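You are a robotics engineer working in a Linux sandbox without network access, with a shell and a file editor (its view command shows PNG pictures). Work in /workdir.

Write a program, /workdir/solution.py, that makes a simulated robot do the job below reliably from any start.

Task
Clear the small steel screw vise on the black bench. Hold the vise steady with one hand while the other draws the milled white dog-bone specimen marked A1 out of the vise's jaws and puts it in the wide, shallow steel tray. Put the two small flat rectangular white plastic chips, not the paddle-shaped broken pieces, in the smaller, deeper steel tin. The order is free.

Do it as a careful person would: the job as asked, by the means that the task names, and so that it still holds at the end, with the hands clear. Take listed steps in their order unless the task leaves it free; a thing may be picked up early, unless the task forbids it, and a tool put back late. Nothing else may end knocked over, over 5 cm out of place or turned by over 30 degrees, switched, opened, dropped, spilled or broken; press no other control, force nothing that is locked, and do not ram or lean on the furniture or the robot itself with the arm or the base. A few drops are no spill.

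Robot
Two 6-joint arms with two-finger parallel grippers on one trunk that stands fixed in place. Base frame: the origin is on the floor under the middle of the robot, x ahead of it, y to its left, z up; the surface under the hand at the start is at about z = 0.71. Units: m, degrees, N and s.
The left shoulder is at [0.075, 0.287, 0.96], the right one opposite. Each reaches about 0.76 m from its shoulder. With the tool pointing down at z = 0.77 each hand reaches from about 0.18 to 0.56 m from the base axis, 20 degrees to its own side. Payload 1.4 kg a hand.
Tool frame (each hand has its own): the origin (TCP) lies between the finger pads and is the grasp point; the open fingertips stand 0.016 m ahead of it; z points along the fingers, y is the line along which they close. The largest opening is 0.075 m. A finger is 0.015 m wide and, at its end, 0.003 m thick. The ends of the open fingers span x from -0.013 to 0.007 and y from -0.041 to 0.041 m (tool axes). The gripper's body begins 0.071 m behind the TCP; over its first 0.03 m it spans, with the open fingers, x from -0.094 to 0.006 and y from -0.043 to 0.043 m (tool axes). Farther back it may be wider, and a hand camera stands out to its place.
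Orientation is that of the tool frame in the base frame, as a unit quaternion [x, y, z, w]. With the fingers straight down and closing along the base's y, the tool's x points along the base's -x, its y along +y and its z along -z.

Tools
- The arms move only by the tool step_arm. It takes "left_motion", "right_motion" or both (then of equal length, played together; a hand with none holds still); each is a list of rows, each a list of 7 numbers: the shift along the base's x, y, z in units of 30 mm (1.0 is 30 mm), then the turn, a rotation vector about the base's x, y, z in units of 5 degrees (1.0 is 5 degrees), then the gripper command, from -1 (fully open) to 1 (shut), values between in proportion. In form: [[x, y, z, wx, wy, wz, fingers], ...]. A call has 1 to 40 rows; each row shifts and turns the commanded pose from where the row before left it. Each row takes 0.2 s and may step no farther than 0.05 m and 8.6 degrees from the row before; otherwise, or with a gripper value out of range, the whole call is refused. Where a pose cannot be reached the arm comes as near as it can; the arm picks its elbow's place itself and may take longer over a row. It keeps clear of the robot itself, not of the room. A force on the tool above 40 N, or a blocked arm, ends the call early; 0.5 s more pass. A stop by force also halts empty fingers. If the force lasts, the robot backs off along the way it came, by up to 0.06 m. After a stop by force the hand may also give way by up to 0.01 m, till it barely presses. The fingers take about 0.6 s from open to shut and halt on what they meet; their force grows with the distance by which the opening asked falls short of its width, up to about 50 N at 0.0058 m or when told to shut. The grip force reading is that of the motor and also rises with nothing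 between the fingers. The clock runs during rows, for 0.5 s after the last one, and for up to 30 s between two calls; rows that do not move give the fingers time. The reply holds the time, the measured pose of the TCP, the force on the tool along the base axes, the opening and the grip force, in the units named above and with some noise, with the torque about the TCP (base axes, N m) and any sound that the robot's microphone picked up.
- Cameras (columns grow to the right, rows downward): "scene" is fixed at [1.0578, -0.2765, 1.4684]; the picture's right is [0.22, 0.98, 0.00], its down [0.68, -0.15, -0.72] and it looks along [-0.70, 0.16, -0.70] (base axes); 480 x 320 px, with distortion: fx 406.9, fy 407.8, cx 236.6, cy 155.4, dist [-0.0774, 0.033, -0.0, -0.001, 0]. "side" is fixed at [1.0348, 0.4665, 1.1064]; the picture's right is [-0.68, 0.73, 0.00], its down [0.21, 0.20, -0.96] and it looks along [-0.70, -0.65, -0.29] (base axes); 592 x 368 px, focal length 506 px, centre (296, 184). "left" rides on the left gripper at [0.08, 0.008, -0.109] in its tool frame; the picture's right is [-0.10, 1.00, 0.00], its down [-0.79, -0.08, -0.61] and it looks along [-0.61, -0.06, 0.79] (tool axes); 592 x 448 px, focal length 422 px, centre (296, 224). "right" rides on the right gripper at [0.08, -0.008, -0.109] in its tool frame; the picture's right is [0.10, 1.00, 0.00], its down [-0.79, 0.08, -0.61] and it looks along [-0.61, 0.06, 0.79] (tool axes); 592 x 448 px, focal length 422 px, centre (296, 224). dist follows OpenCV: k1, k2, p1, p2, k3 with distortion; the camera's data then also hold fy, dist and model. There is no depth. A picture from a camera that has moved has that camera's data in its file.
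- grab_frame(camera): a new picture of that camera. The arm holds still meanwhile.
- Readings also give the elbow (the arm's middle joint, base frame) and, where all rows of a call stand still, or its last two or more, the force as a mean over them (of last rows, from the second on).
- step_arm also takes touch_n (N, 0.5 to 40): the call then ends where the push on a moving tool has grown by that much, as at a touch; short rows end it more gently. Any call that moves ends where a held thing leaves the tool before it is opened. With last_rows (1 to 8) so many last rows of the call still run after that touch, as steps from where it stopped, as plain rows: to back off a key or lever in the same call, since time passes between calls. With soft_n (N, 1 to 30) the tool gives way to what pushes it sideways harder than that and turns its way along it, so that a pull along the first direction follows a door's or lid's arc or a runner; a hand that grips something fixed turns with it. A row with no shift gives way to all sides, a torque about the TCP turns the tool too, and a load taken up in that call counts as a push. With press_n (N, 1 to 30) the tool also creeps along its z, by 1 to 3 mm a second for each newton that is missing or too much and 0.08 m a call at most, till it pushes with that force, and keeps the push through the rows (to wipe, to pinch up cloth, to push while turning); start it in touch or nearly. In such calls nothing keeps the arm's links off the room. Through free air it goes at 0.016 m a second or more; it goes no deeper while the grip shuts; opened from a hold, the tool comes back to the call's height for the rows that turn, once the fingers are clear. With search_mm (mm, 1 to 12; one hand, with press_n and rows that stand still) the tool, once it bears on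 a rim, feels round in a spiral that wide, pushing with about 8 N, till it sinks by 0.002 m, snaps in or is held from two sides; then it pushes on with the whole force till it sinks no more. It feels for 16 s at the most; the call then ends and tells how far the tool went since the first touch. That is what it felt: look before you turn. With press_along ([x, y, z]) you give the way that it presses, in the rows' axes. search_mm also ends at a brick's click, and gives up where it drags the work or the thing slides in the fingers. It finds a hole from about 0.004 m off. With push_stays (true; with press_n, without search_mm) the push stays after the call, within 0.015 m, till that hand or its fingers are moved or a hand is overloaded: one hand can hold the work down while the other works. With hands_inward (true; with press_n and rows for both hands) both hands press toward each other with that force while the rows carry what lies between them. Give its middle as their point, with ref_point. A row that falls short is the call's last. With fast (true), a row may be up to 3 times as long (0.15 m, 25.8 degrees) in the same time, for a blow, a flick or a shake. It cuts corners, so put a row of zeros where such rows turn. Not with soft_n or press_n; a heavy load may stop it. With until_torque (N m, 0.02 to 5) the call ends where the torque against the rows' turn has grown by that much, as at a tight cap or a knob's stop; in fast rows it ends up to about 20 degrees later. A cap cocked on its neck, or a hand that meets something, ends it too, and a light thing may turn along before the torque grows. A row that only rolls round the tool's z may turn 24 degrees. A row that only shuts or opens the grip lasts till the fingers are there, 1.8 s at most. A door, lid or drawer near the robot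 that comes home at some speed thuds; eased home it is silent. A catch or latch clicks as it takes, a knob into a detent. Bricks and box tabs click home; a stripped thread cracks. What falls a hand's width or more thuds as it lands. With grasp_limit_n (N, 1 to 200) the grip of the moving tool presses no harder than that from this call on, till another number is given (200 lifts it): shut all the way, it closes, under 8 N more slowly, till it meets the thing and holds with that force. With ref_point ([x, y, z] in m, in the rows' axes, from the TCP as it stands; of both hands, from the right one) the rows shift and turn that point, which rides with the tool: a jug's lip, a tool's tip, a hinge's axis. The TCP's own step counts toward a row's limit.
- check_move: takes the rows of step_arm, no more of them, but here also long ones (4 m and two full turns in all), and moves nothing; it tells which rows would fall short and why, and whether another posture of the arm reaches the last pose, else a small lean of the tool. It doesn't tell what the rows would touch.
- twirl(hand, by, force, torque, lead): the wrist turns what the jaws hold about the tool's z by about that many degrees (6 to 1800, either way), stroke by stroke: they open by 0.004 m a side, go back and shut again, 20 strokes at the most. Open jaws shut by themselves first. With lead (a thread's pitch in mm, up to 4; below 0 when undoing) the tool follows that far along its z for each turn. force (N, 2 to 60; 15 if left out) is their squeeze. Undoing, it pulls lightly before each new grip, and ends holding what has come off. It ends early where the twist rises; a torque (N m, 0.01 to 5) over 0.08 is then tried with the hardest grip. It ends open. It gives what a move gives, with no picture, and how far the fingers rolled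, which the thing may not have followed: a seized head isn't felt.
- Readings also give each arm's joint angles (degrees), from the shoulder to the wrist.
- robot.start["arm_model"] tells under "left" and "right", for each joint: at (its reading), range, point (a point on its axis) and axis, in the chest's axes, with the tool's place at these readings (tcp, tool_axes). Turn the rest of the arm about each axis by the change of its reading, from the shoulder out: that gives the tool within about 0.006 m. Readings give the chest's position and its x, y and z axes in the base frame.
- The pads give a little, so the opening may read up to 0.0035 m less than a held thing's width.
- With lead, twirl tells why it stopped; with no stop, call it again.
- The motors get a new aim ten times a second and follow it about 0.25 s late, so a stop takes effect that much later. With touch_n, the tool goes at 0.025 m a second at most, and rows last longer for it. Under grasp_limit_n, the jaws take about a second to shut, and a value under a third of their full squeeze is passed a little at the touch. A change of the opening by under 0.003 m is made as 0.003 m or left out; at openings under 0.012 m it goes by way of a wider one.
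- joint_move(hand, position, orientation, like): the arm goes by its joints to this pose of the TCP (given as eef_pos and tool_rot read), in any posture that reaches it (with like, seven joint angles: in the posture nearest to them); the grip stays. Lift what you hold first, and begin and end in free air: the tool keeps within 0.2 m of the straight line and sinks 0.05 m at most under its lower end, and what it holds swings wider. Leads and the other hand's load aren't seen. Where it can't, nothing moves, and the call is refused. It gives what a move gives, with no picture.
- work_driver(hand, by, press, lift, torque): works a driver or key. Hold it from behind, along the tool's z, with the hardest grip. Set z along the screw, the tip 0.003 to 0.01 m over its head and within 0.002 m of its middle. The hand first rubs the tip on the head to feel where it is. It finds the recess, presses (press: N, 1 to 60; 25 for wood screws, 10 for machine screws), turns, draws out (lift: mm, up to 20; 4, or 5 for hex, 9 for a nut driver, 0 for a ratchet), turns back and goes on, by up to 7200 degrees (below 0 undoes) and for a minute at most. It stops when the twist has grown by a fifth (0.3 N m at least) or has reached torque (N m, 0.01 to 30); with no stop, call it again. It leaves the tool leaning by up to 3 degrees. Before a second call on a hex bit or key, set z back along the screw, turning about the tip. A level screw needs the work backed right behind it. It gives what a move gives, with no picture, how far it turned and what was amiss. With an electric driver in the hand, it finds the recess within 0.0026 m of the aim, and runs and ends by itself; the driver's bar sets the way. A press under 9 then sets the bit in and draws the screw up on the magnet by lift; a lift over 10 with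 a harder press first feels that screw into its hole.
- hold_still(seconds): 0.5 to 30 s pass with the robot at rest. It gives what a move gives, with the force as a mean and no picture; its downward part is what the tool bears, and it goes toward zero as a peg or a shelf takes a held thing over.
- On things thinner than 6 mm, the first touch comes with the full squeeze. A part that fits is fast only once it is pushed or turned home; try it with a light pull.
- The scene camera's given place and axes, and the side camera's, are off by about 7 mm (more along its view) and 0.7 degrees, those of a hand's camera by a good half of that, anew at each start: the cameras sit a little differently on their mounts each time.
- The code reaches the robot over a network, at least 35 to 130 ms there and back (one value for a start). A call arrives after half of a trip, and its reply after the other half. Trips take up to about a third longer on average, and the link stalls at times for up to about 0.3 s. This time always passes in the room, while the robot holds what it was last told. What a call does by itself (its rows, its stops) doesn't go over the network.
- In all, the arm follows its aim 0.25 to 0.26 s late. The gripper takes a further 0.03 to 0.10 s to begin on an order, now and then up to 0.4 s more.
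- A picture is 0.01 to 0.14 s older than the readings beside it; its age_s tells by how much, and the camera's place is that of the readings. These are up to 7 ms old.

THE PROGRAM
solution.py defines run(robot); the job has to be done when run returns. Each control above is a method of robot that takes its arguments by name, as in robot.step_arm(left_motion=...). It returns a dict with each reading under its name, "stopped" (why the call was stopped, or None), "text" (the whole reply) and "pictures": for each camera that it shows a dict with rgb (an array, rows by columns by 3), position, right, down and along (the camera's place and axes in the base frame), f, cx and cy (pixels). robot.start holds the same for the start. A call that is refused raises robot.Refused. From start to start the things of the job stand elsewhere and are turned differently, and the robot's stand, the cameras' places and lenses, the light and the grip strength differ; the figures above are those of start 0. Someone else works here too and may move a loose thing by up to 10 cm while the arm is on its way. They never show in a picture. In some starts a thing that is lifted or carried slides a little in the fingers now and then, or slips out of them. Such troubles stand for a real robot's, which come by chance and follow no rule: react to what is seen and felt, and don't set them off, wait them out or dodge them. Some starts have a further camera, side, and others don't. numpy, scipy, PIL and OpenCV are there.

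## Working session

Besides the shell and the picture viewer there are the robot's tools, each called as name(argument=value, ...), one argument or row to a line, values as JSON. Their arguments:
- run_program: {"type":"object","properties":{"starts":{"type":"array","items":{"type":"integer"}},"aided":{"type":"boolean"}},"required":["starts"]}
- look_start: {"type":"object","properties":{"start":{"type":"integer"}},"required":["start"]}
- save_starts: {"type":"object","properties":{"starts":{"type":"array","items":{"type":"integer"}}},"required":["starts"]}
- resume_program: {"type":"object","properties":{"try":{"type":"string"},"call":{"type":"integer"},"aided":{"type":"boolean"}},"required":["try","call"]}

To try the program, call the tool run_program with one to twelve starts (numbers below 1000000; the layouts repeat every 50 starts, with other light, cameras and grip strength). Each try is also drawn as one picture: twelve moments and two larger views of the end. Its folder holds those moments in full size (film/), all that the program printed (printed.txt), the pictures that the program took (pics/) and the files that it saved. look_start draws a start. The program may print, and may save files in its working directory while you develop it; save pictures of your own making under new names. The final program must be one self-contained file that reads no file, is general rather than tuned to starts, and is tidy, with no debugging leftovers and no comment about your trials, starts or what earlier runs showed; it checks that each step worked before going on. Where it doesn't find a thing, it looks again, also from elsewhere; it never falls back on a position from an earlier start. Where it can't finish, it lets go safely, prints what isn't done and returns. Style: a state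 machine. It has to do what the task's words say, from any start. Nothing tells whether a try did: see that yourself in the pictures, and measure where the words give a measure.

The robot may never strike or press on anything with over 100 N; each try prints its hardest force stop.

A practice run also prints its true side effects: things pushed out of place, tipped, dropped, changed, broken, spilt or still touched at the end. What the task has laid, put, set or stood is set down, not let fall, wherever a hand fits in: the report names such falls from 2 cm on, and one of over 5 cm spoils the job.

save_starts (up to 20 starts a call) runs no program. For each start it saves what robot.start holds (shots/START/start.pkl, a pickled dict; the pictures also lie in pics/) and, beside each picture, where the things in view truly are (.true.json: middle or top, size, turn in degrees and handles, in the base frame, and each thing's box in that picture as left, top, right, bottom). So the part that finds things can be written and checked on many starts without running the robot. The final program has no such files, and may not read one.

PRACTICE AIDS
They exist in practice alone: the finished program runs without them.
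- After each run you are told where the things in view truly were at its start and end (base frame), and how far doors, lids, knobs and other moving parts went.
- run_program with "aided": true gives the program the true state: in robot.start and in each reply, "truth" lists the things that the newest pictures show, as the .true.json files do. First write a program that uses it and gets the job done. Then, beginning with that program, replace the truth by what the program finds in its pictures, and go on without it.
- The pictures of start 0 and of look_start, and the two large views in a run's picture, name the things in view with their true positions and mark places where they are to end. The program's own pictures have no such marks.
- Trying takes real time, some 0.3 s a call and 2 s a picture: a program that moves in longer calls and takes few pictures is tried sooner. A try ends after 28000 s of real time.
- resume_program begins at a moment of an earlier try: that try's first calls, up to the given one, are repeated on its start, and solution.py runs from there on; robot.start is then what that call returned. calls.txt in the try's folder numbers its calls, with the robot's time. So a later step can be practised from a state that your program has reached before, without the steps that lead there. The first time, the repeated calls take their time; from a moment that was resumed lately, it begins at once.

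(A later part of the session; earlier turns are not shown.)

run_program(
  starts=[80,81,82,83,86,88,89,455],
  aided=true,
)

```text
start 80: the program ran to its end; ended at 458 s after 258 calls; force stops 0; side effects: none; picture: runs/044_start80/film.png
truly, at the start (base frame, m): lower grip middle [0.607, 0.047, 0.732], turned -90.0 degrees; dog-bone specimen middle [0.694, 0.049, 0.721], turned -94.0 degrees; steel sample tray middle [0.498, -0.169, 0.727], turned 179.0 degrees; plastic offcut middle [0.654, 0.218, 0.712], turned -155.0 degrees; scrap tin middle [0.509, 0.312, 0.735], turned 75.0 degrees; plastic offcut middle [0.684, 0.028, 0.712], turned 64.0 degrees; lower grip clamp screw middle [0.629, 0.127, 0.74], turned to 480.0 degrees (shut 0.0, open 1320.0); lower grip jaw middle [0.63, 0.062, 0.739], slid to 0.002 (shut 0.0, open 0.006); green buffer plunger middle [0.73, 0.187, 0.764], slid to -0.0 (shut 0.0, open 0.019); red buffer plunger middle [0.738, 0.3, 0.764], slid to -0.0 (shut 0.0, open 0.019); spring buffer middle [0.73, 0.187, 0.73], turned -68.0 degrees; spent specimen piece middle [0.715, 0.125, 0.711], turned 180.0 degrees; blue buffer plunger middle [0.758, 0.247, 0.764], slid to -0.0 (shut 0.0, open 0.019); spring buffer middle [0.738, 0.3, 0.73], turned -104.0 degrees; spring buffer middle [0.758, 0.247, 0.73], turned -81.0 degrees
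truly, at the end (base frame, m): lower grip middle [0.609, 0.049, 0.732], turned -91.0 degrees; dog-bone specimen middle [0.479, -0.153, 0.724], turned -131.0 degrees; steel sample tray middle [0.498, -0.169, 0.727], turned 179.0 degrees; plastic offcut middle [0.511, 0.309, 0.716], turned 171.0 degrees; scrap tin middle [0.509, 0.312, 0.735], turned 75.0 degrees; plastic offcut middle [0.52, 0.325, 0.719], turned 92.0 degrees
truly, parts that move: lower grip clamp screw turns from 0 (shut) to 1320 (open) degrees: 480 at the start, 475.4 to 480.1 on the way, 475.4 at the end; lower grip jaw slides from 0 (shut) to 6 (open) mm: 2 at the start, 2 to 2 on the way, 2 at the end; green buffer plunger slides from 0 (shut) to 19 (open) mm: -0 at the start, -0 to -0 on the way, -0 at the end; red buffer plunger slides from 0 (shut) to 19 (open) mm: -0 at the start, -0 to -0 on the way, -0 at the end; blue buffer plunger slides from 0 (shut) to 19 (open) mm: -0 at the start, -0 to -0 on the way, -0 at the end; first strip end turns from 0 (shut) to 90 (open) degrees: 0 at the start, 0 to 0 on the way, 0 at the end; second strip end turns from 0 (shut) to 90 (open) degrees: 0 at the start, 0 to 0 on the way, 0 at the end; stirrer plate heat dial turns from 270 (shut) to 0 (open) degrees: 270 at the start, 270 to 270 on the way, 270 at the end

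start 81: the program ran to its end; ended at 468 s after 247 calls; force stops 0; side effects: none; picture: runs/044_start81/film.png
truly, at the start (base frame, m): lower grip middle [0.557, 0.047, 0.732], turned -90.0 degrees; dog-bone specimen middle [0.644, 0.049, 0.721], turned -94.0 degrees; steel sample tray middle [0.499, -0.185, 0.727], turned 144.0 degrees; plastic offcut middle [0.411, 0.247, 0.712], turned -9.0 degrees; scrap tin middle [0.46, 0.363, 0.735], turned -160.0 degrees; plastic offcut middle [0.614, 0.25, 0.712], turned 18.0 degrees; lower grip clamp screw middle [0.579, 0.127, 0.74], turned to 480.0 degrees (shut 0.0, open 1320.0); red buffer plunger middle [0.688, 0.3, 0.764], slid to -0.0 (shut 0.0, open 0.019); lower grip jaw middle [0.58, 0.062, 0.739], slid to 0.002 (shut 0.0, open 0.006); green buffer plunger middle [0.68, 0.187, 0.764], slid to -0.0 (shut 0.0, open 0.019); spring buffer middle [0.688, 0.3, 0.73], turned -104.0 degrees; blue buffer plunger middle [0.708, 0.247, 0.764], slid to -0.0 (shut 0.0, open 0.019); spring buffer middle [0.68, 0.187, 0.73], turned -68.0 degrees; spring buffer middle [0.708, 0.247, 0.73], turned -81.0 degrees; spent specimen piece middle [0.665, 0.125, 0.711], turned 180.0 degrees; upper platen middle [0.712, 0.395, 0.731], turned -90.0 degrees
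truly, at the end (base frame, m): lower grip middle [0.558, 0.053, 0.732], turned -86.0 degrees; dog-bone specimen middle [0.482, -0.187, 0.724], turned -83.0 degrees; steel sample tray middle [0.499, -0.185, 0.727], turned 144.0 degrees; scrap tin middle [0.46, 0.363, 0.735], turned -160.0 degrees
truly, parts that move: lower grip clamp screw turns from 0 (shut) to 1320 (open) degrees: 480 at the start, 480 to 480.8 on the way, 480.8 at the end; red buffer plunger slides from 0 (shut) to 19 (open) mm: -0 at the start, -0 to -0 on the way, -0 at the end; lower grip jaw slides from 0 (shut) to 6 (open) mm: 2 at the start, 2 to 2 on the way, 2 at the end; green buffer plunger slides from 0 (shut) to 19 (open) mm: -0 at the start, -0 to -0 on the way, -0 at the end; blue buffer plunger slides from 0 (shut) to 19 (open) mm: -0 at the start, -0 to -0 on the way, -0 at the end; first strip end turns from 0 (shut) to 90 (open) degrees: 0 at the start, 0 to 0 on the way, 0 at the end; second strip end turns from 0 (shut) to 90 (open) degrees: 0 at the start, 0 to 0 on the way, 0 at the end; stirrer plate heat dial turns from 270 (shut) to 0 (open) degrees: 270 at the start, 270 to 270 on the way, 270 at the end

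start 82: the program ran to its end; ended at 332 s after 188 calls; force stops 0; side effects: none; picture: runs/044_start82/film.png
truly, at the start (base frame, m): lower grip middle [0.607, 0.047, 0.732], turned -90.0 degrees; dog-bone specimen middle [0.694, 0.049, 0.721], turned -94.0 degrees; steel sample tray middle [0.525, -0.246, 0.727], turned -111.0 degrees; plastic offcut middle [0.537, 0.025, 0.712], turned -116.0 degrees; scrap tin middle [0.544, 0.261, 0.735], turned 142.0 degrees; plastic offcut middle [0.51, 0.171, 0.712], turned 81.0 degrees; lower grip clamp screw middle [0.629, 0.127, 0.74], turned to 480.0 degrees (shut 0.0, open 1320.0); lower grip jaw middle [0.63, 0.062, 0.739], slid to 0.002 (shut 0.0, open 0.006)
truly, at the end (base frame, m): lower grip middle [0.607, 0.047, 0.732], turned -89.0 degrees; dog-bone specimen middle [0.542, -0.195, 0.715], turned -85.0 degrees; steel sample tray middle [0.525, -0.246, 0.727], turned -111.0 degrees; plastic offcut middle [0.534, 0.281, 0.718], turned -35.0 degrees; scrap tin middle [0.544, 0.261, 0.735], turned 142.0 degrees; plastic offcut middle [0.543, 0.26, 0.716], turned -141.0 degrees
truly, parts that move: lower grip clamp screw turns from 0 (shut) to 1320 (open) degrees: 480 at the start, 480 to 480.1 on the way, 480.1 at the end; lower grip jaw slides from 0 (shut) to 6 (open) mm: 2 at the start, 2 to 2 on the way, 2 at the end; green buffer plunger slides from 0 (shut) to 19 (open) mm: -0 at the start, -0 to -0 on the way, -0 at the end; first strip end turns from 0 (shut) to 90 (open) degrees: 0 at the start, 0 to 0 on the way, 0 at the end; second strip end turns from 0 (shut) to 90 (open) degrees: 0 at the start, 0 to 0 on the way, 0 at the end; blue buffer plunger slides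 from 0 (shut) to 19 (open) mm: -0 at the start, -0 to -0 on the way, -0 at the end; red buffer plunger slides from 0 (shut) to 19 (open) mm: -0 at the start, -0 to -0 on the way, -0 at the end; third strip end turns from 0 (shut) to 90 (open) degrees: 0 at the start, 0 to 0 on the way, 0 at the end

start 83: the program ran to its end; ended at 360 s after 205 calls; force stops 0; side effects: none; picture: runs/044_start83/film.png
truly, at the start (base frame, m): lower grip middle [0.607, -0.003, 0.732], turned -90.0 degrees; dog-bone specimen middle [0.694, -0.001, 0.721], turned -94.0 degrees; steel sample tray middle [0.522, -0.19, 0.727], turned -86.0 degrees; plastic offcut middle [0.466, 0.106, 0.712], turned 101.0 degrees; scrap tin middle [0.529, 0.219, 0.735], turned 33.0 degrees; plastic offcut middle [0.528, 0.011, 0.712], turned -118.0 degrees; lower grip clamp screw middle [0.629, 0.077, 0.74], turned to 480.0 degrees (shut 0.0, open 1320.0); lower grip jaw middle [0.63, 0.012, 0.739], slid to 0.002 (shut 0.0, open 0.006); green buffer plunger middle [0.73, 0.137, 0.764], slid to -0.0 (shut 0.0, open 0.019); red buffer plunger middle [0.738, 0.25, 0.764], slid to -0.0 (shut 0.0, open 0.019); spring buffer middle [0.73, 0.137, 0.73], turned -68.0 degrees; spent specimen piece middle [0.715, 0.075, 0.711], turned 180.0 degrees; blue buffer plunger middle [0.758, 0.197, 0.764], slid to -0.0 (shut 0.0, open 0.019); spring buffer middle [0.738, 0.25, 0.73], turned -104.0 degrees
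truly, at the end (base frame, m): lower grip middle [0.603, -0.004, 0.732], turned -94.0 degrees; dog-bone specimen middle [0.501, -0.198, 0.724], turned -43.0 degrees; steel sample tray middle [0.522, -0.19, 0.727], turned -86.0 degrees; plastic offcut middle [0.524, 0.218, 0.716], turned 128.0 degrees; scrap tin middle [0.529, 0.219, 0.735], turned 33.0 degrees; plastic offcut middle [0.546, 0.225, 0.718], turned -144.0 degrees
truly, parts that move: lower grip clamp screw turns from 0 (shut) to 1320 (open) degrees: 480 at the start, 480 to 480 on the way, 480 at the end; lower grip jaw slides from 0 (shut) to 6 (open) mm: 2 at the start, 2 to 2 on the way, 2 at the end; green buffer plunger slides from 0 (shut) to 19 (open) mm: -0 at the start, -0 to -0 on the way, -0 at the end; red buffer plunger slides from 0 (shut) to 19 (open) mm: -0 at the start, -0 to -0 on the way, -0 at the end; blue buffer plunger slides from 0 (shut) to 19 (open) mm: -0 at the start, -0 to -0 on the way, -0 at the end; first strip end turns from 0 (shut) to 90 (open) degrees: 0 at the start, 0 to 0 on the way, 0 at the end; second strip end turns from 0 (shut) to 90 (open) degrees: 0 at the start, 0 to 0 on the way, 0 at the end; third strip end turns from 0 (shut) to 90 (open) degrees: 0 at the start, 0 to 0 on the way, 0 at the end

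start 86: the program ran to its end; ended at 342 s after 203 calls; force stops 0; side effects: none; picture: runs/044_start86/film.png
truly, at the start (base frame, m): lower grip middle [0.507, 0.047, 0.732], turned -90.0 degrees; dog-bone specimen middle [0.594, 0.049, 0.721], turned -94.0 degrees; steel sample tray middle [0.472, -0.201, 0.727], turned 180.0 degrees; plastic offcut middle [0.358, 0.166, 0.712], turned -149.0 degrees; scrap tin middle [0.506, 0.368, 0.735], turned -49.0 degrees; plastic offcut middle [0.576, 0.245, 0.712], turned 118.0 degrees; lower grip clamp screw middle [0.529, 0.127, 0.74], turned to 480.0 degrees (shut 0.0, open 1320.0); marker cap middle [0.626, -0.354, 0.718], turned -176.0 degrees; conical flask middle [0.68, -0.52, 0.782], turned -90.0 degrees; lower grip jaw middle [0.53, 0.062, 0.739], slid to 0.002 (shut 0.0, open 0.006); marker pen middle [0.621, -0.303, 0.719], turned -176.0 degrees; green buffer plunger middle [0.63, 0.187, 0.764], slid to -0.0 (shut 0.0, open 0.019); red buffer plunger middle [0.638, 0.3, 0.764], slid to -0.0 (shut 0.0, open 0.019); stirrer plate stir dial middle [0.723, -0.395, 0.76], turned to 0.0 degrees (shut 0.0, open 180.0); petri dish middle [0.65, -0.64, 0.717], turned -90.0 degrees; spring buffer middle [0.63, 0.187, 0.73], turned -68.0 degrees
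truly, at the end (base frame, m): lower grip middle [0.507, 0.047, 0.732], turned -87.0 degrees; dog-bone specimen middle [0.445, -0.208, 0.724], turned -77.0 degrees; steel sample tray middle [0.472, -0.201, 0.727], turned 180.0 degrees; plastic offcut middle [0.514, 0.35, 0.719], turned -128.0 degrees; scrap tin middle [0.506, 0.368, 0.735], turned -49.0 degrees; plastic offcut middle [0.51, 0.369, 0.716], turned 116.0 degrees
truly, parts that move: lower grip clamp screw turns from 0 (shut) to 1320 (open) degrees: 480 at the start, 479.9 to 480 on the way, 479.9 at the end; lower grip jaw slides from 0 (shut) to 6 (open) mm: 2 at the start, 2 to 2 on the way, 2 at the end; green buffer plunger slides from 0 (shut) to 19 (open) mm: -0 at the start, -0 to -0 on the way, -0 at the end; red buffer plunger slides from 0 (shut) to 19 (open) mm: -0 at the start, -0 to -0 on the way, -0 at the end; stirrer plate stir dial turns from 0 (shut) to 180 (open) degrees: 0 at the start, 0 to 0 on the way, 0 at the end; stirrer plate heat dial turns from 270 (shut) to 0 (open) degrees: 270 at the start, 270 to 270 on the way, 270 at the end; first strip end turns from 0 (shut) to 90 (open) degrees: 0 at the start, 0 to 0 on the way, 0 at the end; second strip end turns from 0 (shut) to 90 (open) degrees: 0 at the start, 0 to 0 on the way, 0 at the end

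start 88: the program ran to its end; ended at 559 s after 282 calls; force stops 0; side effects: none; picture: runs/044_start88/film.png
truly, at the start (base frame, m): lower grip middle [0.607, 0.047, 0.732], turned -90.0 degrees; dog-bone specimen middle [0.694, 0.049, 0.721], turned -94.0 degrees; steel sample tray middle [0.511, -0.3, 0.727], turned -89.0 degrees; plastic offcut middle [0.529, 0.234, 0.712], turned -82.0 degrees; scrap tin middle [0.54, 0.334, 0.735], turned 146.0 degrees; plastic offcut middle [0.526, 0.127, 0.712], turned -63.0 degrees; lower grip clamp screw middle [0.629, 0.127, 0.74], turned to 480.0 degrees (shut 0.0, open 1320.0); lower grip jaw middle [0.63, 0.062, 0.739], slid to 0.002 (shut 0.0, open 0.006); green buffer plunger middle [0.73, 0.187, 0.764], slid to -0.0 (shut 0.0, open 0.019); spring buffer middle [0.73, 0.187, 0.73], turned -68.0 degrees; spent specimen piece middle [0.715, 0.125, 0.711], turned -180.0 degrees; red buffer plunger middle [0.738, 0.3, 0.764], slid to -0.0 (shut 0.0, open 0.019); blue buffer plunger middle [0.758, 0.247, 0.764], slid to -0.0 (shut 0.0, open 0.019)
truly, at the end (base frame, m): lower grip middle [0.612, 0.056, 0.732], turned -90.0 degrees; dog-bone specimen middle [0.694, 0.049, 0.721], turned -94.0 degrees; steel sample tray middle [0.511, -0.3, 0.727], turned -89.0 degrees; plastic offcut middle [0.53, 0.346, 0.718], turned -47.0 degrees; scrap tin middle [0.54, 0.334, 0.735], turned 146.0 degrees; plastic offcut middle [0.545, 0.324, 0.716], turned 54.0 degrees
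truly, parts that move: lower grip clamp screw turns from 0 (shut) to 1320 (open) degrees: 480 at the start, 479.8 to 480.3 on the way, 479.8 at the end; lower grip jaw slides from 0 (shut) to 6 (open) mm: 2 at the start, 2 to 2 on the way, 2 at the end; green buffer plunger slides from 0 (shut) to 19 (open) mm: -0 at the start, -0 to -0 on the way, -0 at the end; red buffer plunger slides from 0 (shut) to 19 (open) mm: -0 at the start, -0 to -0 on the way, -0 at the end; blue buffer plunger slides from 0 (shut) to 19 (open) mm: -0 at the start, -0 to -0 on the way, -0 at the end; first strip end turns from 0 (shut) to 90 (open) degrees: 0 at the start, 0 to 0 on the way, 0 at the end; second strip end turns from 0 (shut) to 90 (open) degrees: 0 at the start, 0 to 0 on the way, 0 at the end; third bench drawer slides from 0 (shut) to 370 (open) mm: 0 at the start, 0 to 0 on the way, 0 at the end
Setback: the right hand's fingers did not close on the vise.
Setback: neither hand can get at the specimen.
Setback: neither hand can get at the specimen.
Setback: the left hand has no way to the vise.
Setback: the left hand has no way to the vise.
Setback: neither hand can get at the specimen.
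Not done: 1 specimen still to be put in the tray.

start 89: the program ran to its end; ended at 348 s after 192 calls; force stops 0; side effects: none; picture: runs/044_start89/film.png
truly, at the start (base frame, m): lower grip middle [0.557, 0.047, 0.732], turned -90.0 degrees; dog-bone specimen middle [0.644, 0.049, 0.721], turned -94.0 degrees; steel sample tray middle [0.52, -0.282, 0.727], turned -174.0 degrees; plastic offcut middle [0.415, 0.059, 0.712], turned 139.0 degrees; scrap tin middle [0.474, 0.396, 0.735], turned -105.0 degrees; plastic offcut middle [0.536, 0.147, 0.712], turned -23.0 degrees; lower grip clamp screw middle [0.579, 0.127, 0.74], turned to 480.0 degrees (shut 0.0, open 1320.0); lower grip jaw middle [0.58, 0.062, 0.739], slid to 0.002 (shut 0.0, open 0.006); green buffer plunger middle [0.68, 0.187, 0.764], slid to -0.0 (shut 0.0, open 0.019); spring buffer middle [0.68, 0.187, 0.73], turned -68.0 degrees; spent specimen piece middle [0.665, 0.125, 0.711], turned 180.0 degrees; red buffer plunger middle [0.688, 0.3, 0.764], slid to -0.0 (shut 0.0, open 0.019); blue buffer plunger middle [0.708, 0.247, 0.764], slid to -0.0 (shut 0.0, open 0.019); aluminium strip middle [0.67, 0.054, 0.711], turned -90.0 degrees; spring buffer middle [0.688, 0.3, 0.73], turned -104.0 degrees; spent specimen piece middle [0.7, 0.135, 0.711], turned 5.0 degrees
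truly, at the end (base frame, m): lower grip middle [0.558, 0.048, 0.732], turned -88.0 degrees; dog-bone specimen middle [0.489, -0.285, 0.724], turned -85.0 degrees; steel sample tray middle [0.52, -0.282, 0.727], turned -174.0 degrees; plastic offcut middle [0.473, 0.39, 0.716], turned 171.0 degrees; scrap tin middle [0.474, 0.396, 0.735], turned -105.0 degrees; plastic offcut middle [0.479, 0.417, 0.716], turned -10.0 degrees
truly, parts that move: lower grip clamp screw turns from 0 (shut) to 1320 (open) degrees: 480 at the start, 479.9 to 480 on the way, 480 at the end; lower grip jaw slides from 0 (shut) to 6 (open) mm: 2 at the start, 2 to 2 on the way, 2 at the end; green buffer plunger slides from 0 (shut) to 19 (open) mm: -0 at the start, -0 to -0 on the way, -0 at the end; red buffer plunger slides from 0 (shut) to 19 (open) mm: -0 at the start, -0 to -0 on the way, -0 at the end; blue buffer plunger slides from 0 (shut) to 19 (open) mm: -0 at the start, -0 to -0 on the way, -0 at the end; first strip end turns from 0 (shut) to 90 (open) degrees: 0 at the start, 0 to 0 on the way, 0 at the end; second strip end turns from 0 (shut) to 90 (open) degrees: 0 at the start, 0 to 0 on the way, 0 at the end; stirrer plate heat dial turns from 270 (shut) to 0 (open) degrees: 270 at the start, 270 to 270 on the way, 270 at the end

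start 455: the program ran to its end; ended at 669 s after 361 calls; force stops 0; side effects: none; picture: runs/044_start455/film.png
truly, at the start (base frame, m): lower grip middle [0.607, -0.003, 0.732], turned -90.0 degrees; dog-bone specimen middle [0.695, 0.009, 0.713], turned 178.0 degrees; steel sample tray middle [0.504, -0.206, 0.727], turned -52.0 degrees; plastic offcut middle [0.534, 0.06, 0.712], turned 8.0 degrees; scrap tin middle [0.586, 0.215, 0.735], turned 97.0 degrees; plastic offcut middle [0.692, -0.015, 0.712], turned 7.0 degrees; lower grip jaw middle [0.63, 0.012, 0.739], slid to 0.002 (shut 0.0, open 0.006); lower grip clamp screw middle [0.629, 0.077, 0.74], turned to 480.0 degrees (shut 0.0, open 1320.0)
truly, at the end (base frame, m): lower grip middle [0.61, -0.01, 0.732], turned -91.0 degrees; dog-bone specimen middle [0.498, -0.2, 0.715], turned 83.0 degrees; steel sample tray middle [0.504, -0.206, 0.727], turned -52.0 degrees; plastic offcut middle [0.597, 0.217, 0.716], turned 14.0 degrees; scrap tin middle [0.598, 0.216, 0.735], turned 105.0 degrees; plastic offcut middle [0.613, 0.191, 0.716], turned -173.0 degrees
truly, parts that move: lower grip jaw slides from 0 (shut) to 6 (open) mm: 2 at the start, 2 to 2 on the way, 2 at the end; lower grip clamp screw turns from 0 (shut) to 1320 (open) degrees: 480 at the start, 480 to 482.6 on the way, 482.2 at the end; green buffer plunger slides from 0 (shut) to 19 (open) mm: -0 at the start, -0 to -0 on the way, -0 at the end; first strip end turns from 0 (shut) to 90 (open) degrees: -0 at the start, -0 to -0 on the way, 0 at the end; second strip end turns from 0 (shut) to 90 (open) degrees: 0 at the start, 0 to 0 on the way, 0 at the end; blue buffer plunger slides from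 0 (shut) to 19 (open) mm: -0 at the start, -0 to -0 on the way, -0 at the end; red buffer plunger slides from 0 (shut) to 19 (open) mm: -0 at the start, -0 to -0 on the way, -0 at the end; third strip end turns from 0 (shut) to 90 (open) degrees: 0 at the start, 0 to 0 on the way, 0 at the end
The specimen was set down in the tray, but no picture shows it there.
```

```bash
cd /workdir && python3 tools/sum.py 044_start88 044_start81 044_start455; grep -E "PLAN|STATE|SETBACK|PIC" runs/044_start88/dev.txt | grep -vE "STATE (choose|locate|recover|let_go)" | cut -c1-200 | sed -n 17,110p
```

```text
044_start88 p4Lv p5Lv p6Lvc p7Lv p9Lv6c4nsc p10Lcnsc p11Lnc p12Lvnsc p13Rv15c15s15 p14Rvcn6sc4 p15Rvs7 p17Rs12t p18Rs8t p19Rvst p20Rt 
  hold_vise specl#42 p21Rv7s6 !!the right hand's fingers did not close on the vise!! p22Rv49cs5 p23Rvcnsc p24Rv5c4s5 p25Rs6t4 p26Rvst p27Rt 
  slide_vise specl#72 p28Lvs (566 128 39.4 y-21 l11 t18) s1.2/1.3/1.2 w26 o46 c0.2 sp31 d(0 2 -2) w27.3 g17 p29Lcsv 
  slide_vise specl#95 p30Lcsv (549 178 39.6 y-22 l10 t14) s1.1/1.1/1.1 w26 o46 c0.2 sp49 d(-2 2 -5) w27.4 g17 p31Lcnscv 
  take chipl#118 p32Lc4s7v4 (526 138 16.0 y-65 l0 t6) s1.1/1.1/1.1 w18 o36 c0.5 sp29 d(0 0 1) w17.2 g17 put chipl#138 p33Ln5 p34Ln 
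  drag chipl#161 p35Lncv p36Ln4v4c 
  take chipl#185 p37Lnsvc (483 250 15.8 y6 l0 t31) s1.1/1.2/1.0 w30 o50 c0.8 sp194 d(15 -1 -0) w29.1 g17 put chipl#208 p38Ln p39Ln p40Lnv p41Lnv !!neither hand can get at the specimen!! p42Rvs !!neither hand can get at the specimen!! p43Rv5s 
  hold_vise specr#243 p44Lnv4 !!the left hand has no way to the vise!! 
  hold_vise specr#250 p45Lnv !!the left hand has no way to the vise!! !!neither hand can get at the specimen!! 
  check_vise specr#256 p46Lnv 
  slide_vise specl#258 p47Lnv (530 233 39.1 y-25 l-11 t21) s1.1/1.1/1.0 w26 o46 c0.2 sp91 d(-2 0 -3) w27.4 g18 
  check_vise specl#279 p48Lv 
  finish specl#281
044_start81 p4Lv p5Lv p6Lv p7Lv p9R p10R p12R p13R p14R p15R p16Lvc p17Lv4c4 p18Lvc p19Lc4nc p20Lnc p21Lcn p22Lv4cnc p23Rv10n14s p24Rvcns7 p25Rvcs p27Rc11t p28Rc4t p29Rv6c5st5 p30Rvst 
  hold_vise specr#60 p31Lv62s5 p32Lvs4t5 (510 141 37.5 y-35 l-11 t40) s1.2/1.1/1.0 w26 o46 c3.0 sp164 d(1 0 0) w27.3 g16 
  take specr#80 p33R p34Rv4s4 (622 61 16.8 y2 l18 t45) s1.6/1.8/1.7 w2 o27 c2.4 sp19 d(3 1 4) w1.4 g20 put specr#105 p35Rt p36Rct 
  take chipl#132 p37Lnc (399 255 16.0 y-7 l0 t-0) s1.2/1.1/1.0 w18 o38 c0.0 sp150 d(2 1 -1) w17.1 g17 put chipl#155 p38Lcnt p39Lc5n 
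  take chipl#176 p40Lc (600 262 16.0 y20 l0 t29) s1.4/1.2/1.2 w18 o38 c0.5 sp64 d(3 0 2) w17.1 g16 put chipl#195 p41Lvnt p42Lvn p43Ln 
  check_vise chipl#220 p44Lv5t7 
  slide_vise chipl#222 p45Lvt (508 145 39.4 y-32 l-12 t15) s1.2/1.2/1.0 w26 o46 c0.2 sp67 d(-2 -1 -2) w27.3 g16 
  check_vise chipl#244 p46Ltv 
  finish chipl#246
044_start455 p4Lvs p5Lvs p6Lvs4 p7Lvs p9Lv4nc p10Lvnc p11Ln p12Lv5s4n4 p13Rv17s18n20c17 p14Rvsnc p15Rvsn p17Rc8t p18Rs5n6c4t p19Rv4s4n5ct p20Rst 
  slide_vise Nonel#40 p21Lv4s7 (573 23 38.9 y4 l-13 t24) s1.2/1.2/1.2 w26 o46 c0.3 sp30 d(-1 2 -3) w27.4 g18 p22Rs4n5c4v 
  hold_vise specl#65 p23Rsv (521 1 37.0 y2 l16 t43) s1.2/1.2/1.1 w26 o46 c6.2 sp130 d(0 2 2) w26.6 g17 
  take specl#77 p24Ls4 (667 42 14.0 y-16 l0 t46) s1.5/1.3/1.1 w20 o40 c4.7 sp16 d(5 -3 -3) w19.0 g17 put specl#99 p25Lt6 p26Lt4 p27Lt p28Lt 
  take chipl#135 p29Ln4c (518 82 14.9 y5 l0 t39) s1.3/1.2/1.0 w18 o37 c1.4 sp129 d(10 -4 -1) w17.3 g17 put chipl#155 p30Ln4 p31Ln p32Ln4tv72 p33Ln p34L p35Ln4 p36Ln4v4 p37Lt4v4 p38Ln5v5 p39Lt5 p40Lv4 p41Lnvc 
  slide_vise chipl#217 p42Lvc4 (597 95 42.3 y-37 l2 t27) s1.2/1.1/1.1 w30 o50 c0.2 sp30 d(-1 0 -6) w30.6 g17 p43Lntcv 
  slide_vise chipr#239 p44Rn5v4 (557 56 38.2 y51 l-10 t34) s1.3/1.3/1.1 w26 o46 c0.4 sp28 d(0 2 -1) w27.4 g17 p45Lntcv 
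  drag chipl#263 p46Lc p47Ltc 
  take chipl#289 p48Lc (663 3 13.6 y-19 l0 t48) s2.0/1.3/1.2 w18 o38 c5.6 sp11 d(3 -3 -0) w17.3 g17 put chipl#310 p49Ln4 p50Lnv 
  check_vise chipl#332 p51Lntv 
  slide_vise chipr#334 p52Rn5v5 (516 88 38.2 y53 l6 t34) s1.2/1.2/1.1 w26 o46 c0.4 sp28 d(-2 0 -4) w27.7 g16 
  check_vise chipr#357 p53Ltv 
  finish chipr#360
STATE assign None None #42
   PLAN hold left  (611 114 46.8 y-1 l-12 t52) s2.2/2.2/1.6 w9 o18 c175.0 sp120 4.3s
   PLAN hold right  (576 59 36.6 y2 l28 t42) s1.8/1.9/1.7 w26 o46 c10.3 sp65 3.8s
STATE hold_vise specimen left #42
   PLAN hold right  (576 59 36.6 y2 l28 t42) s1.8/1.9/1.7 w26 o46 c10.3 sp66 2.5s
   PIC 21 #46 right vise[610 63 2]i7e(3 16 2) -chip 1 -tin specimen[713 65 181]i6e(-6 18 4) -chip 2 -tray  0.7s
   PLAN hold right  (577 61 36.7 y-1 l33 t37) s1.3/1.3/1.2 w26 o46 c15.6 sp62 4.5s
SETBACK the right hand's fingers did not close on the vise
   PIC 22 #60 right vise[597 116 -18]i49e(-1 13 2) chip 1[525 140 119]i3e(-1 13 2) -tin specimen[719 65 179]i5e(-0 18 2) -chip 2 -tray  0.4s
   PIC 23 #63 right vise[598 118 -19]i1e(-0 15 1) chip 1[525 140 119]i1e(-1 13 2) tin[533 347 148]i3e(-7 13 2) specimen[720 66 179]i0e(1 19 2) chip 2[525 247 100]i2e(-4 13 2) -tray  0.3s
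   PIC 24 #66 right vise[599 117 -18]i5e(1 14 2) chip 1[526 140 119]i4e(-0 13 2) -tin specimen[719 67 178]i5e(0 19 1) -chip 2 -tray  0.3s
   PIC 25 #68 right -vise -chip 1 -tin specimen[719 66 178]i6e(0 19 2) -chip 2 tray[523 -288 93]i4e(12 12 2)  0.7s
   PIC 26 #70 right vise[598 117 -19]i3e(-0 14 1) -chip 1 -tin specimen[721 66 179]i1e(2 19 3) -chip 2 tray[522 -287 93]i2e(11 13 2)  0.2s
   PIC 27 #72 right -vise -chip 1 -tin -specimen -chip 2 tray[523 -288 93]i1e(12 12 2)  0.6s
STATE assign specimen left #72
   PLAN hold left  (573 131 36.4 y-20 l-24 t45) s2.0/2.0/1.5 w26 o46 c55.7 sp130 2.6s
   PLAN hold right  (592 57 18.6 y69 l-1 t48) s1.9/1.6/1.6 w46 o64 c56.5 sp18 2.9s
   PLAN grip left vise (567 128 39.4 y-21 l11 t18) s1.6/2.1/1.4 w26 o46 c0.2 sp31 0.4s
   PLAN grip right vise (563 127 35.4 y-16 l32 t50) s1.9/1.6/1.7 w26 o46 c2.6 sp48 0.4s
STATE slide_vise specimen left #72
   PLAN grip left vise (567 128 39.4 y-21 l11 t18) s1.6/2.1/1.4 w26 o46 c0.2 sp31 0.4s
   PIC 28 #77 left vise[597 117 -18]i1e(-1 14 2) -chip 1 -tin specimen[721 66 177]i3e(2 19 1) -chip 2 -tray  0.3s
   PLAN grip left vise (566 128 39.4 y-21 l11 t18) s1.2/1.3/1.2 w26 o46 c0.2 sp31 0.4s
   PIC 29 #95 left chip 1[526 140 119]i0e(-0 13 2) -tin specimen[720 67 178]i1e(1 19 2) -chip 2 -tray vise[579 165 337]e(-2 15 2)  0.4s
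STATE assign specimen left #95
   PLAN hold left  (552 180 38.7 y-26 l-4 t30) s1.4/1.3/1.1 w26 o45 c55.3 sp104 2.8s
   PLAN hold right  (547 175 36.9 y159 l-39 t-28) s2.1/1.5/1.7 w26 o46 c55.9 sp20 2.8s
   PLAN grip left vise (550 178 39.6 y-22 l10 t14) s1.2/1.2/1.1 w26 o46 c0.1 sp48 0.5s
   PLAN grip right vise (583 122 42.0 y65 l-4 t56) s2.1/1.5/1.7 w25 o43 c4.4 sp26 0.3s
STATE slide_vise specimen left #95
   PLAN grip left vise (550 178 39.6 y-22 l10 t14) s1.2/1.2/1.1 w26 o46 c0.1 sp48 0.5s
   PIC 30 #99 left chip 1[525 140 119]i2e(-1 13 2) -tin specimen[720 67 177]i2e(1 19 1) -chip 2 -tray vise[579 165 336]i3e(-2 15 1)  0.2s
   PLAN grip left vise (549 178 39.6 y-22 l10 t14) s1.1/1.1/1.1 w26 o46 c0.2 sp49 0.5s
   PIC 31 #118 left chip 1[525 140 118]i2e(-1 13 1) tin[533 348 148]i2e(-7 14 2) specimen[721 66 177]i3e(2 19 1) chip 2[525 248 100]i2e(-4 14 2) -tray vise[558 215 335]e(-4 14 1)  0.4s
STATE assign specimen left #118
   PLAN grip left chip 1 (527 138 16.0 y-65 l0 t6) s1.1/1.2/1.2 w18 o36 c0.4 sp28 0.6s
   PLAN grip left chip 2 (522 259 16.3 y-64 l0 t22) s1.1/1.3/1.0 w18 o29 c51.6 sp97 0.8s
STATE take chip 1 left #118
   PLAN grip left chip 1 (527 138 16.0 y-65 l0 t6) s1.1/1.2/1.2 w18 o36 c0.4 sp28 0.7s
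   PIC 32 #122 left chip 1[524 141 119]i4e(-2 14 2) -tin specimen[719 67 177]i7e(0 19 0) -chip 2 -tray vise[558 215 335]i4e(-4 14 1)  0.2s
   PLAN grip left chip 1 (526 138 16.0 y-65 l0 t6) s1.1/1.1/1.1 w18 o36 c0.5 sp29 0.7s
STATE put chip 1 left #138
   PLAN setdown left tin (535 346 27.8 y56 l1 t15) s1.5/1.3/1.0 w0 o0 c0.2 sp68 0.4s
   PLAN setdown left tin (535 346 27.8 y56 l1 t15) s1.5/1.3/1.0 w0 o0 c0.2 sp68 0.5s
   PIC 33 #142 left tin[532 351 148]i5e(-8 17 2) -specimen -chip 2 -tray -vise  0.5s
   PLAN setdown left tin (536 346 27.8 y56 l1 t15) s1.2/1.2/1.0 w0 o0 c0.2 sp67 0.5s
STATE inspect chip 1 left #158
   PIC 34 #161 left tin[533 351 148]i2e(-7 17 2) -specimen -chip 2 -tray -vise  0.8s
STATE assign chip 1 left #161
   PLAN grip left chip 2 (521 260 16.3 y-64 l0 t24) s1.1/1.5/1.0 w18 o28 c9.0 sp102 1.1s
   PLAN drag left chip 2 (521 254 24.0 y35 l-7 t21) s1.2/1.5/1.0 w[-42. -12.] o0 c2.0 sp128 2.4s
STATE drag chip 2 left #161
   PLAN drag left chip 2 (521 254 24.0 y35 l-7 t21) s1.2/1.5/1.0 w[-42. -12.] o0 c2.0 sp128 2.4s
   PIC 35 #165 left tin[531 350 147]i2e(-9 16 1) -specimen chip 2[524 249 100]i2e(-5 15 2) -tray vise[558 217 335]i2e(-4 16 1)  0.5s
   PLAN drag left chip 2 (522 255 24.0 y35 l-7 t21) s1.1/1.2/1.0 w[-41.  -0.] o0 c2.1 sp127 2.4s
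   PIC 36 #185 left tin[530 351 147]i4e(-10 17 1) -specimen -tray vise[557 216 335]i4e(-5 15 1) chip 3[491 251 99]e(-5 14 1)  0.5s
STATE assign chip 2 left #185
   PLAN grip left chip 3 (484 250 15.8 y6 l0 t31) s1.1/1.5/1.0 w30 o50 c0.8 sp193 0.9s
STATE take chip 3 left #185
   PLAN grip left chip 3 (484 250 15.8 y6 l0 t31) s1.1/1.5/1.0 w30 o50 c0.8 sp193 1.0s
   PIC 37 #190 left tin[531 350 147]i2e(-9 16 1) specimen[719 68 177]i3e(0 21 1) -tray vise[556 216 335]i1e(-6 15 1) chip 3[489 251 99]i1e(-7 14 1)  0.2s
   PLAN grip left chip 3 (483 250 15.8 y6 l0 t31) s1.1/1.2/1.0 w30 o50 c0.8 sp194 0.9s
STATE put chip 3 left #208
   PLAN setdown left tin (524 360 28.5 y45 l11 t30) s1.4/1.2/1.1 w0 o0 c0.6 sp104 0.4s
   PLAN setdown left tin (524 360 28.5 y45 l11 t30) s1.4/1.2/1.1 w0 o0 c0.6 sp104 0.4s
   PIC 38 #212 left tin[531 351 148]i2e(-9 17 2) -specimen -tray -vise  0.5s
   PLAN setdown left tin (523 361 28.5 y45 l11 t30) s1.2/1.2/1.0 w0 o0 c0.6 sp104 0.5s
STATE inspect chip 3 left #226
   PIC 39 #229 left tin[531 352 148]i1e(-9 18 2) -specimen -tray -vise  0.4s
   PIC 40 #233 left tin[532 350 147]i3e(-8 16 1) -specimen -tray vise[557 217 335]i1e(-5 16 1)  0.4s
   PIC 41 #237 left tin[531 350 147]i1e(-9 16 1) -specimen -tray vise[557 216 335]i1e(-5 15 1)  0.7s
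STATE assign chip 3 left #238
   PLAN hold left  (532 233 39.0 y-23 l-11 t23) s1.3/1.3/1.1 w26 o44 c55.6 sp96 2.4s
   PLAN hold right  (545 158 18.8 y65 l-4 t50) s2.6/1.9/1.6 w46 o60 c60.7 sp19 1.7s
SETBACK neither hand can get at the specimen
   PIC 42 #241 right -tin -tray vise[558 211 342]i3e(-4 10 8) specimen[716 70 179]e(-3 23 2)  0.7s
STATE assign chip 3 left #241
   PLAN hold left  (525 224 38.7 y-20 l4 t29) s3.6/4.0/1.0 w26 o44 c53.9 sp146 2.5s
   PLAN hold right  (552 152 19.4 y73 l-4 t51) s2.5/3.2/1.7 w46 o61 c64.1 sp11 1.9s
SETBACK neither hand can get at the specimen
   PIC 43 #243 right -tin -tray vise[553 216 336]i5e(-9 15 2) specimen[714 70 178]e(-5 22 2)  0.7s
STATE assign chip 3 left #243
   PLAN hold left  (526 228 39.3 y-24 l15 t17) s3.8/3.5/1.1 w26 o45 c12.1 sp104 2.5s
   PLAN hold right  (541 158 18.0 y65 l-4 t50) s2.5/2.7/1.6 w46 o65 c59.0 sp20 1.8s
STATE hold_vise specimen right #243
   PLAN hold left  (525 228 39.3 y-24 l15 t17) s3.8/3.5/1.1 w26 o46 c12.0 sp104 2.7s
   PIC 44 #248 left tin[531 349 147]i3e(-9 15 1) -tray vise[556 216 335]i4e(-6 15 1) -specimen  0.5s
   PLAN hold left  (526 230 39.3 y-27 l14 t16) s1.2/1.2/1.0 w26 o46 c53.2 sp105 2.6s
SETBACK the left hand has no way to the vise
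STATE assign specimen right #250
   PLAN hold left  (595 250 39.6 y65 l-4 t21) s1.3/1.2/1.2 w30 o47 c13.3 sp27 2.4s
   PLAN hold right  (559 174 41.2 y60 l-2 t57) s2.1/1.6/1.6 w25 o40 c60.4 sp20 1.6s
STATE hold_vise specimen right #250
   PLAN hold left  (595 250 40.1 y65 l-4 t21) s1.3/1.2/1.2 w30 o48 c13.1 sp28 2.4s
```

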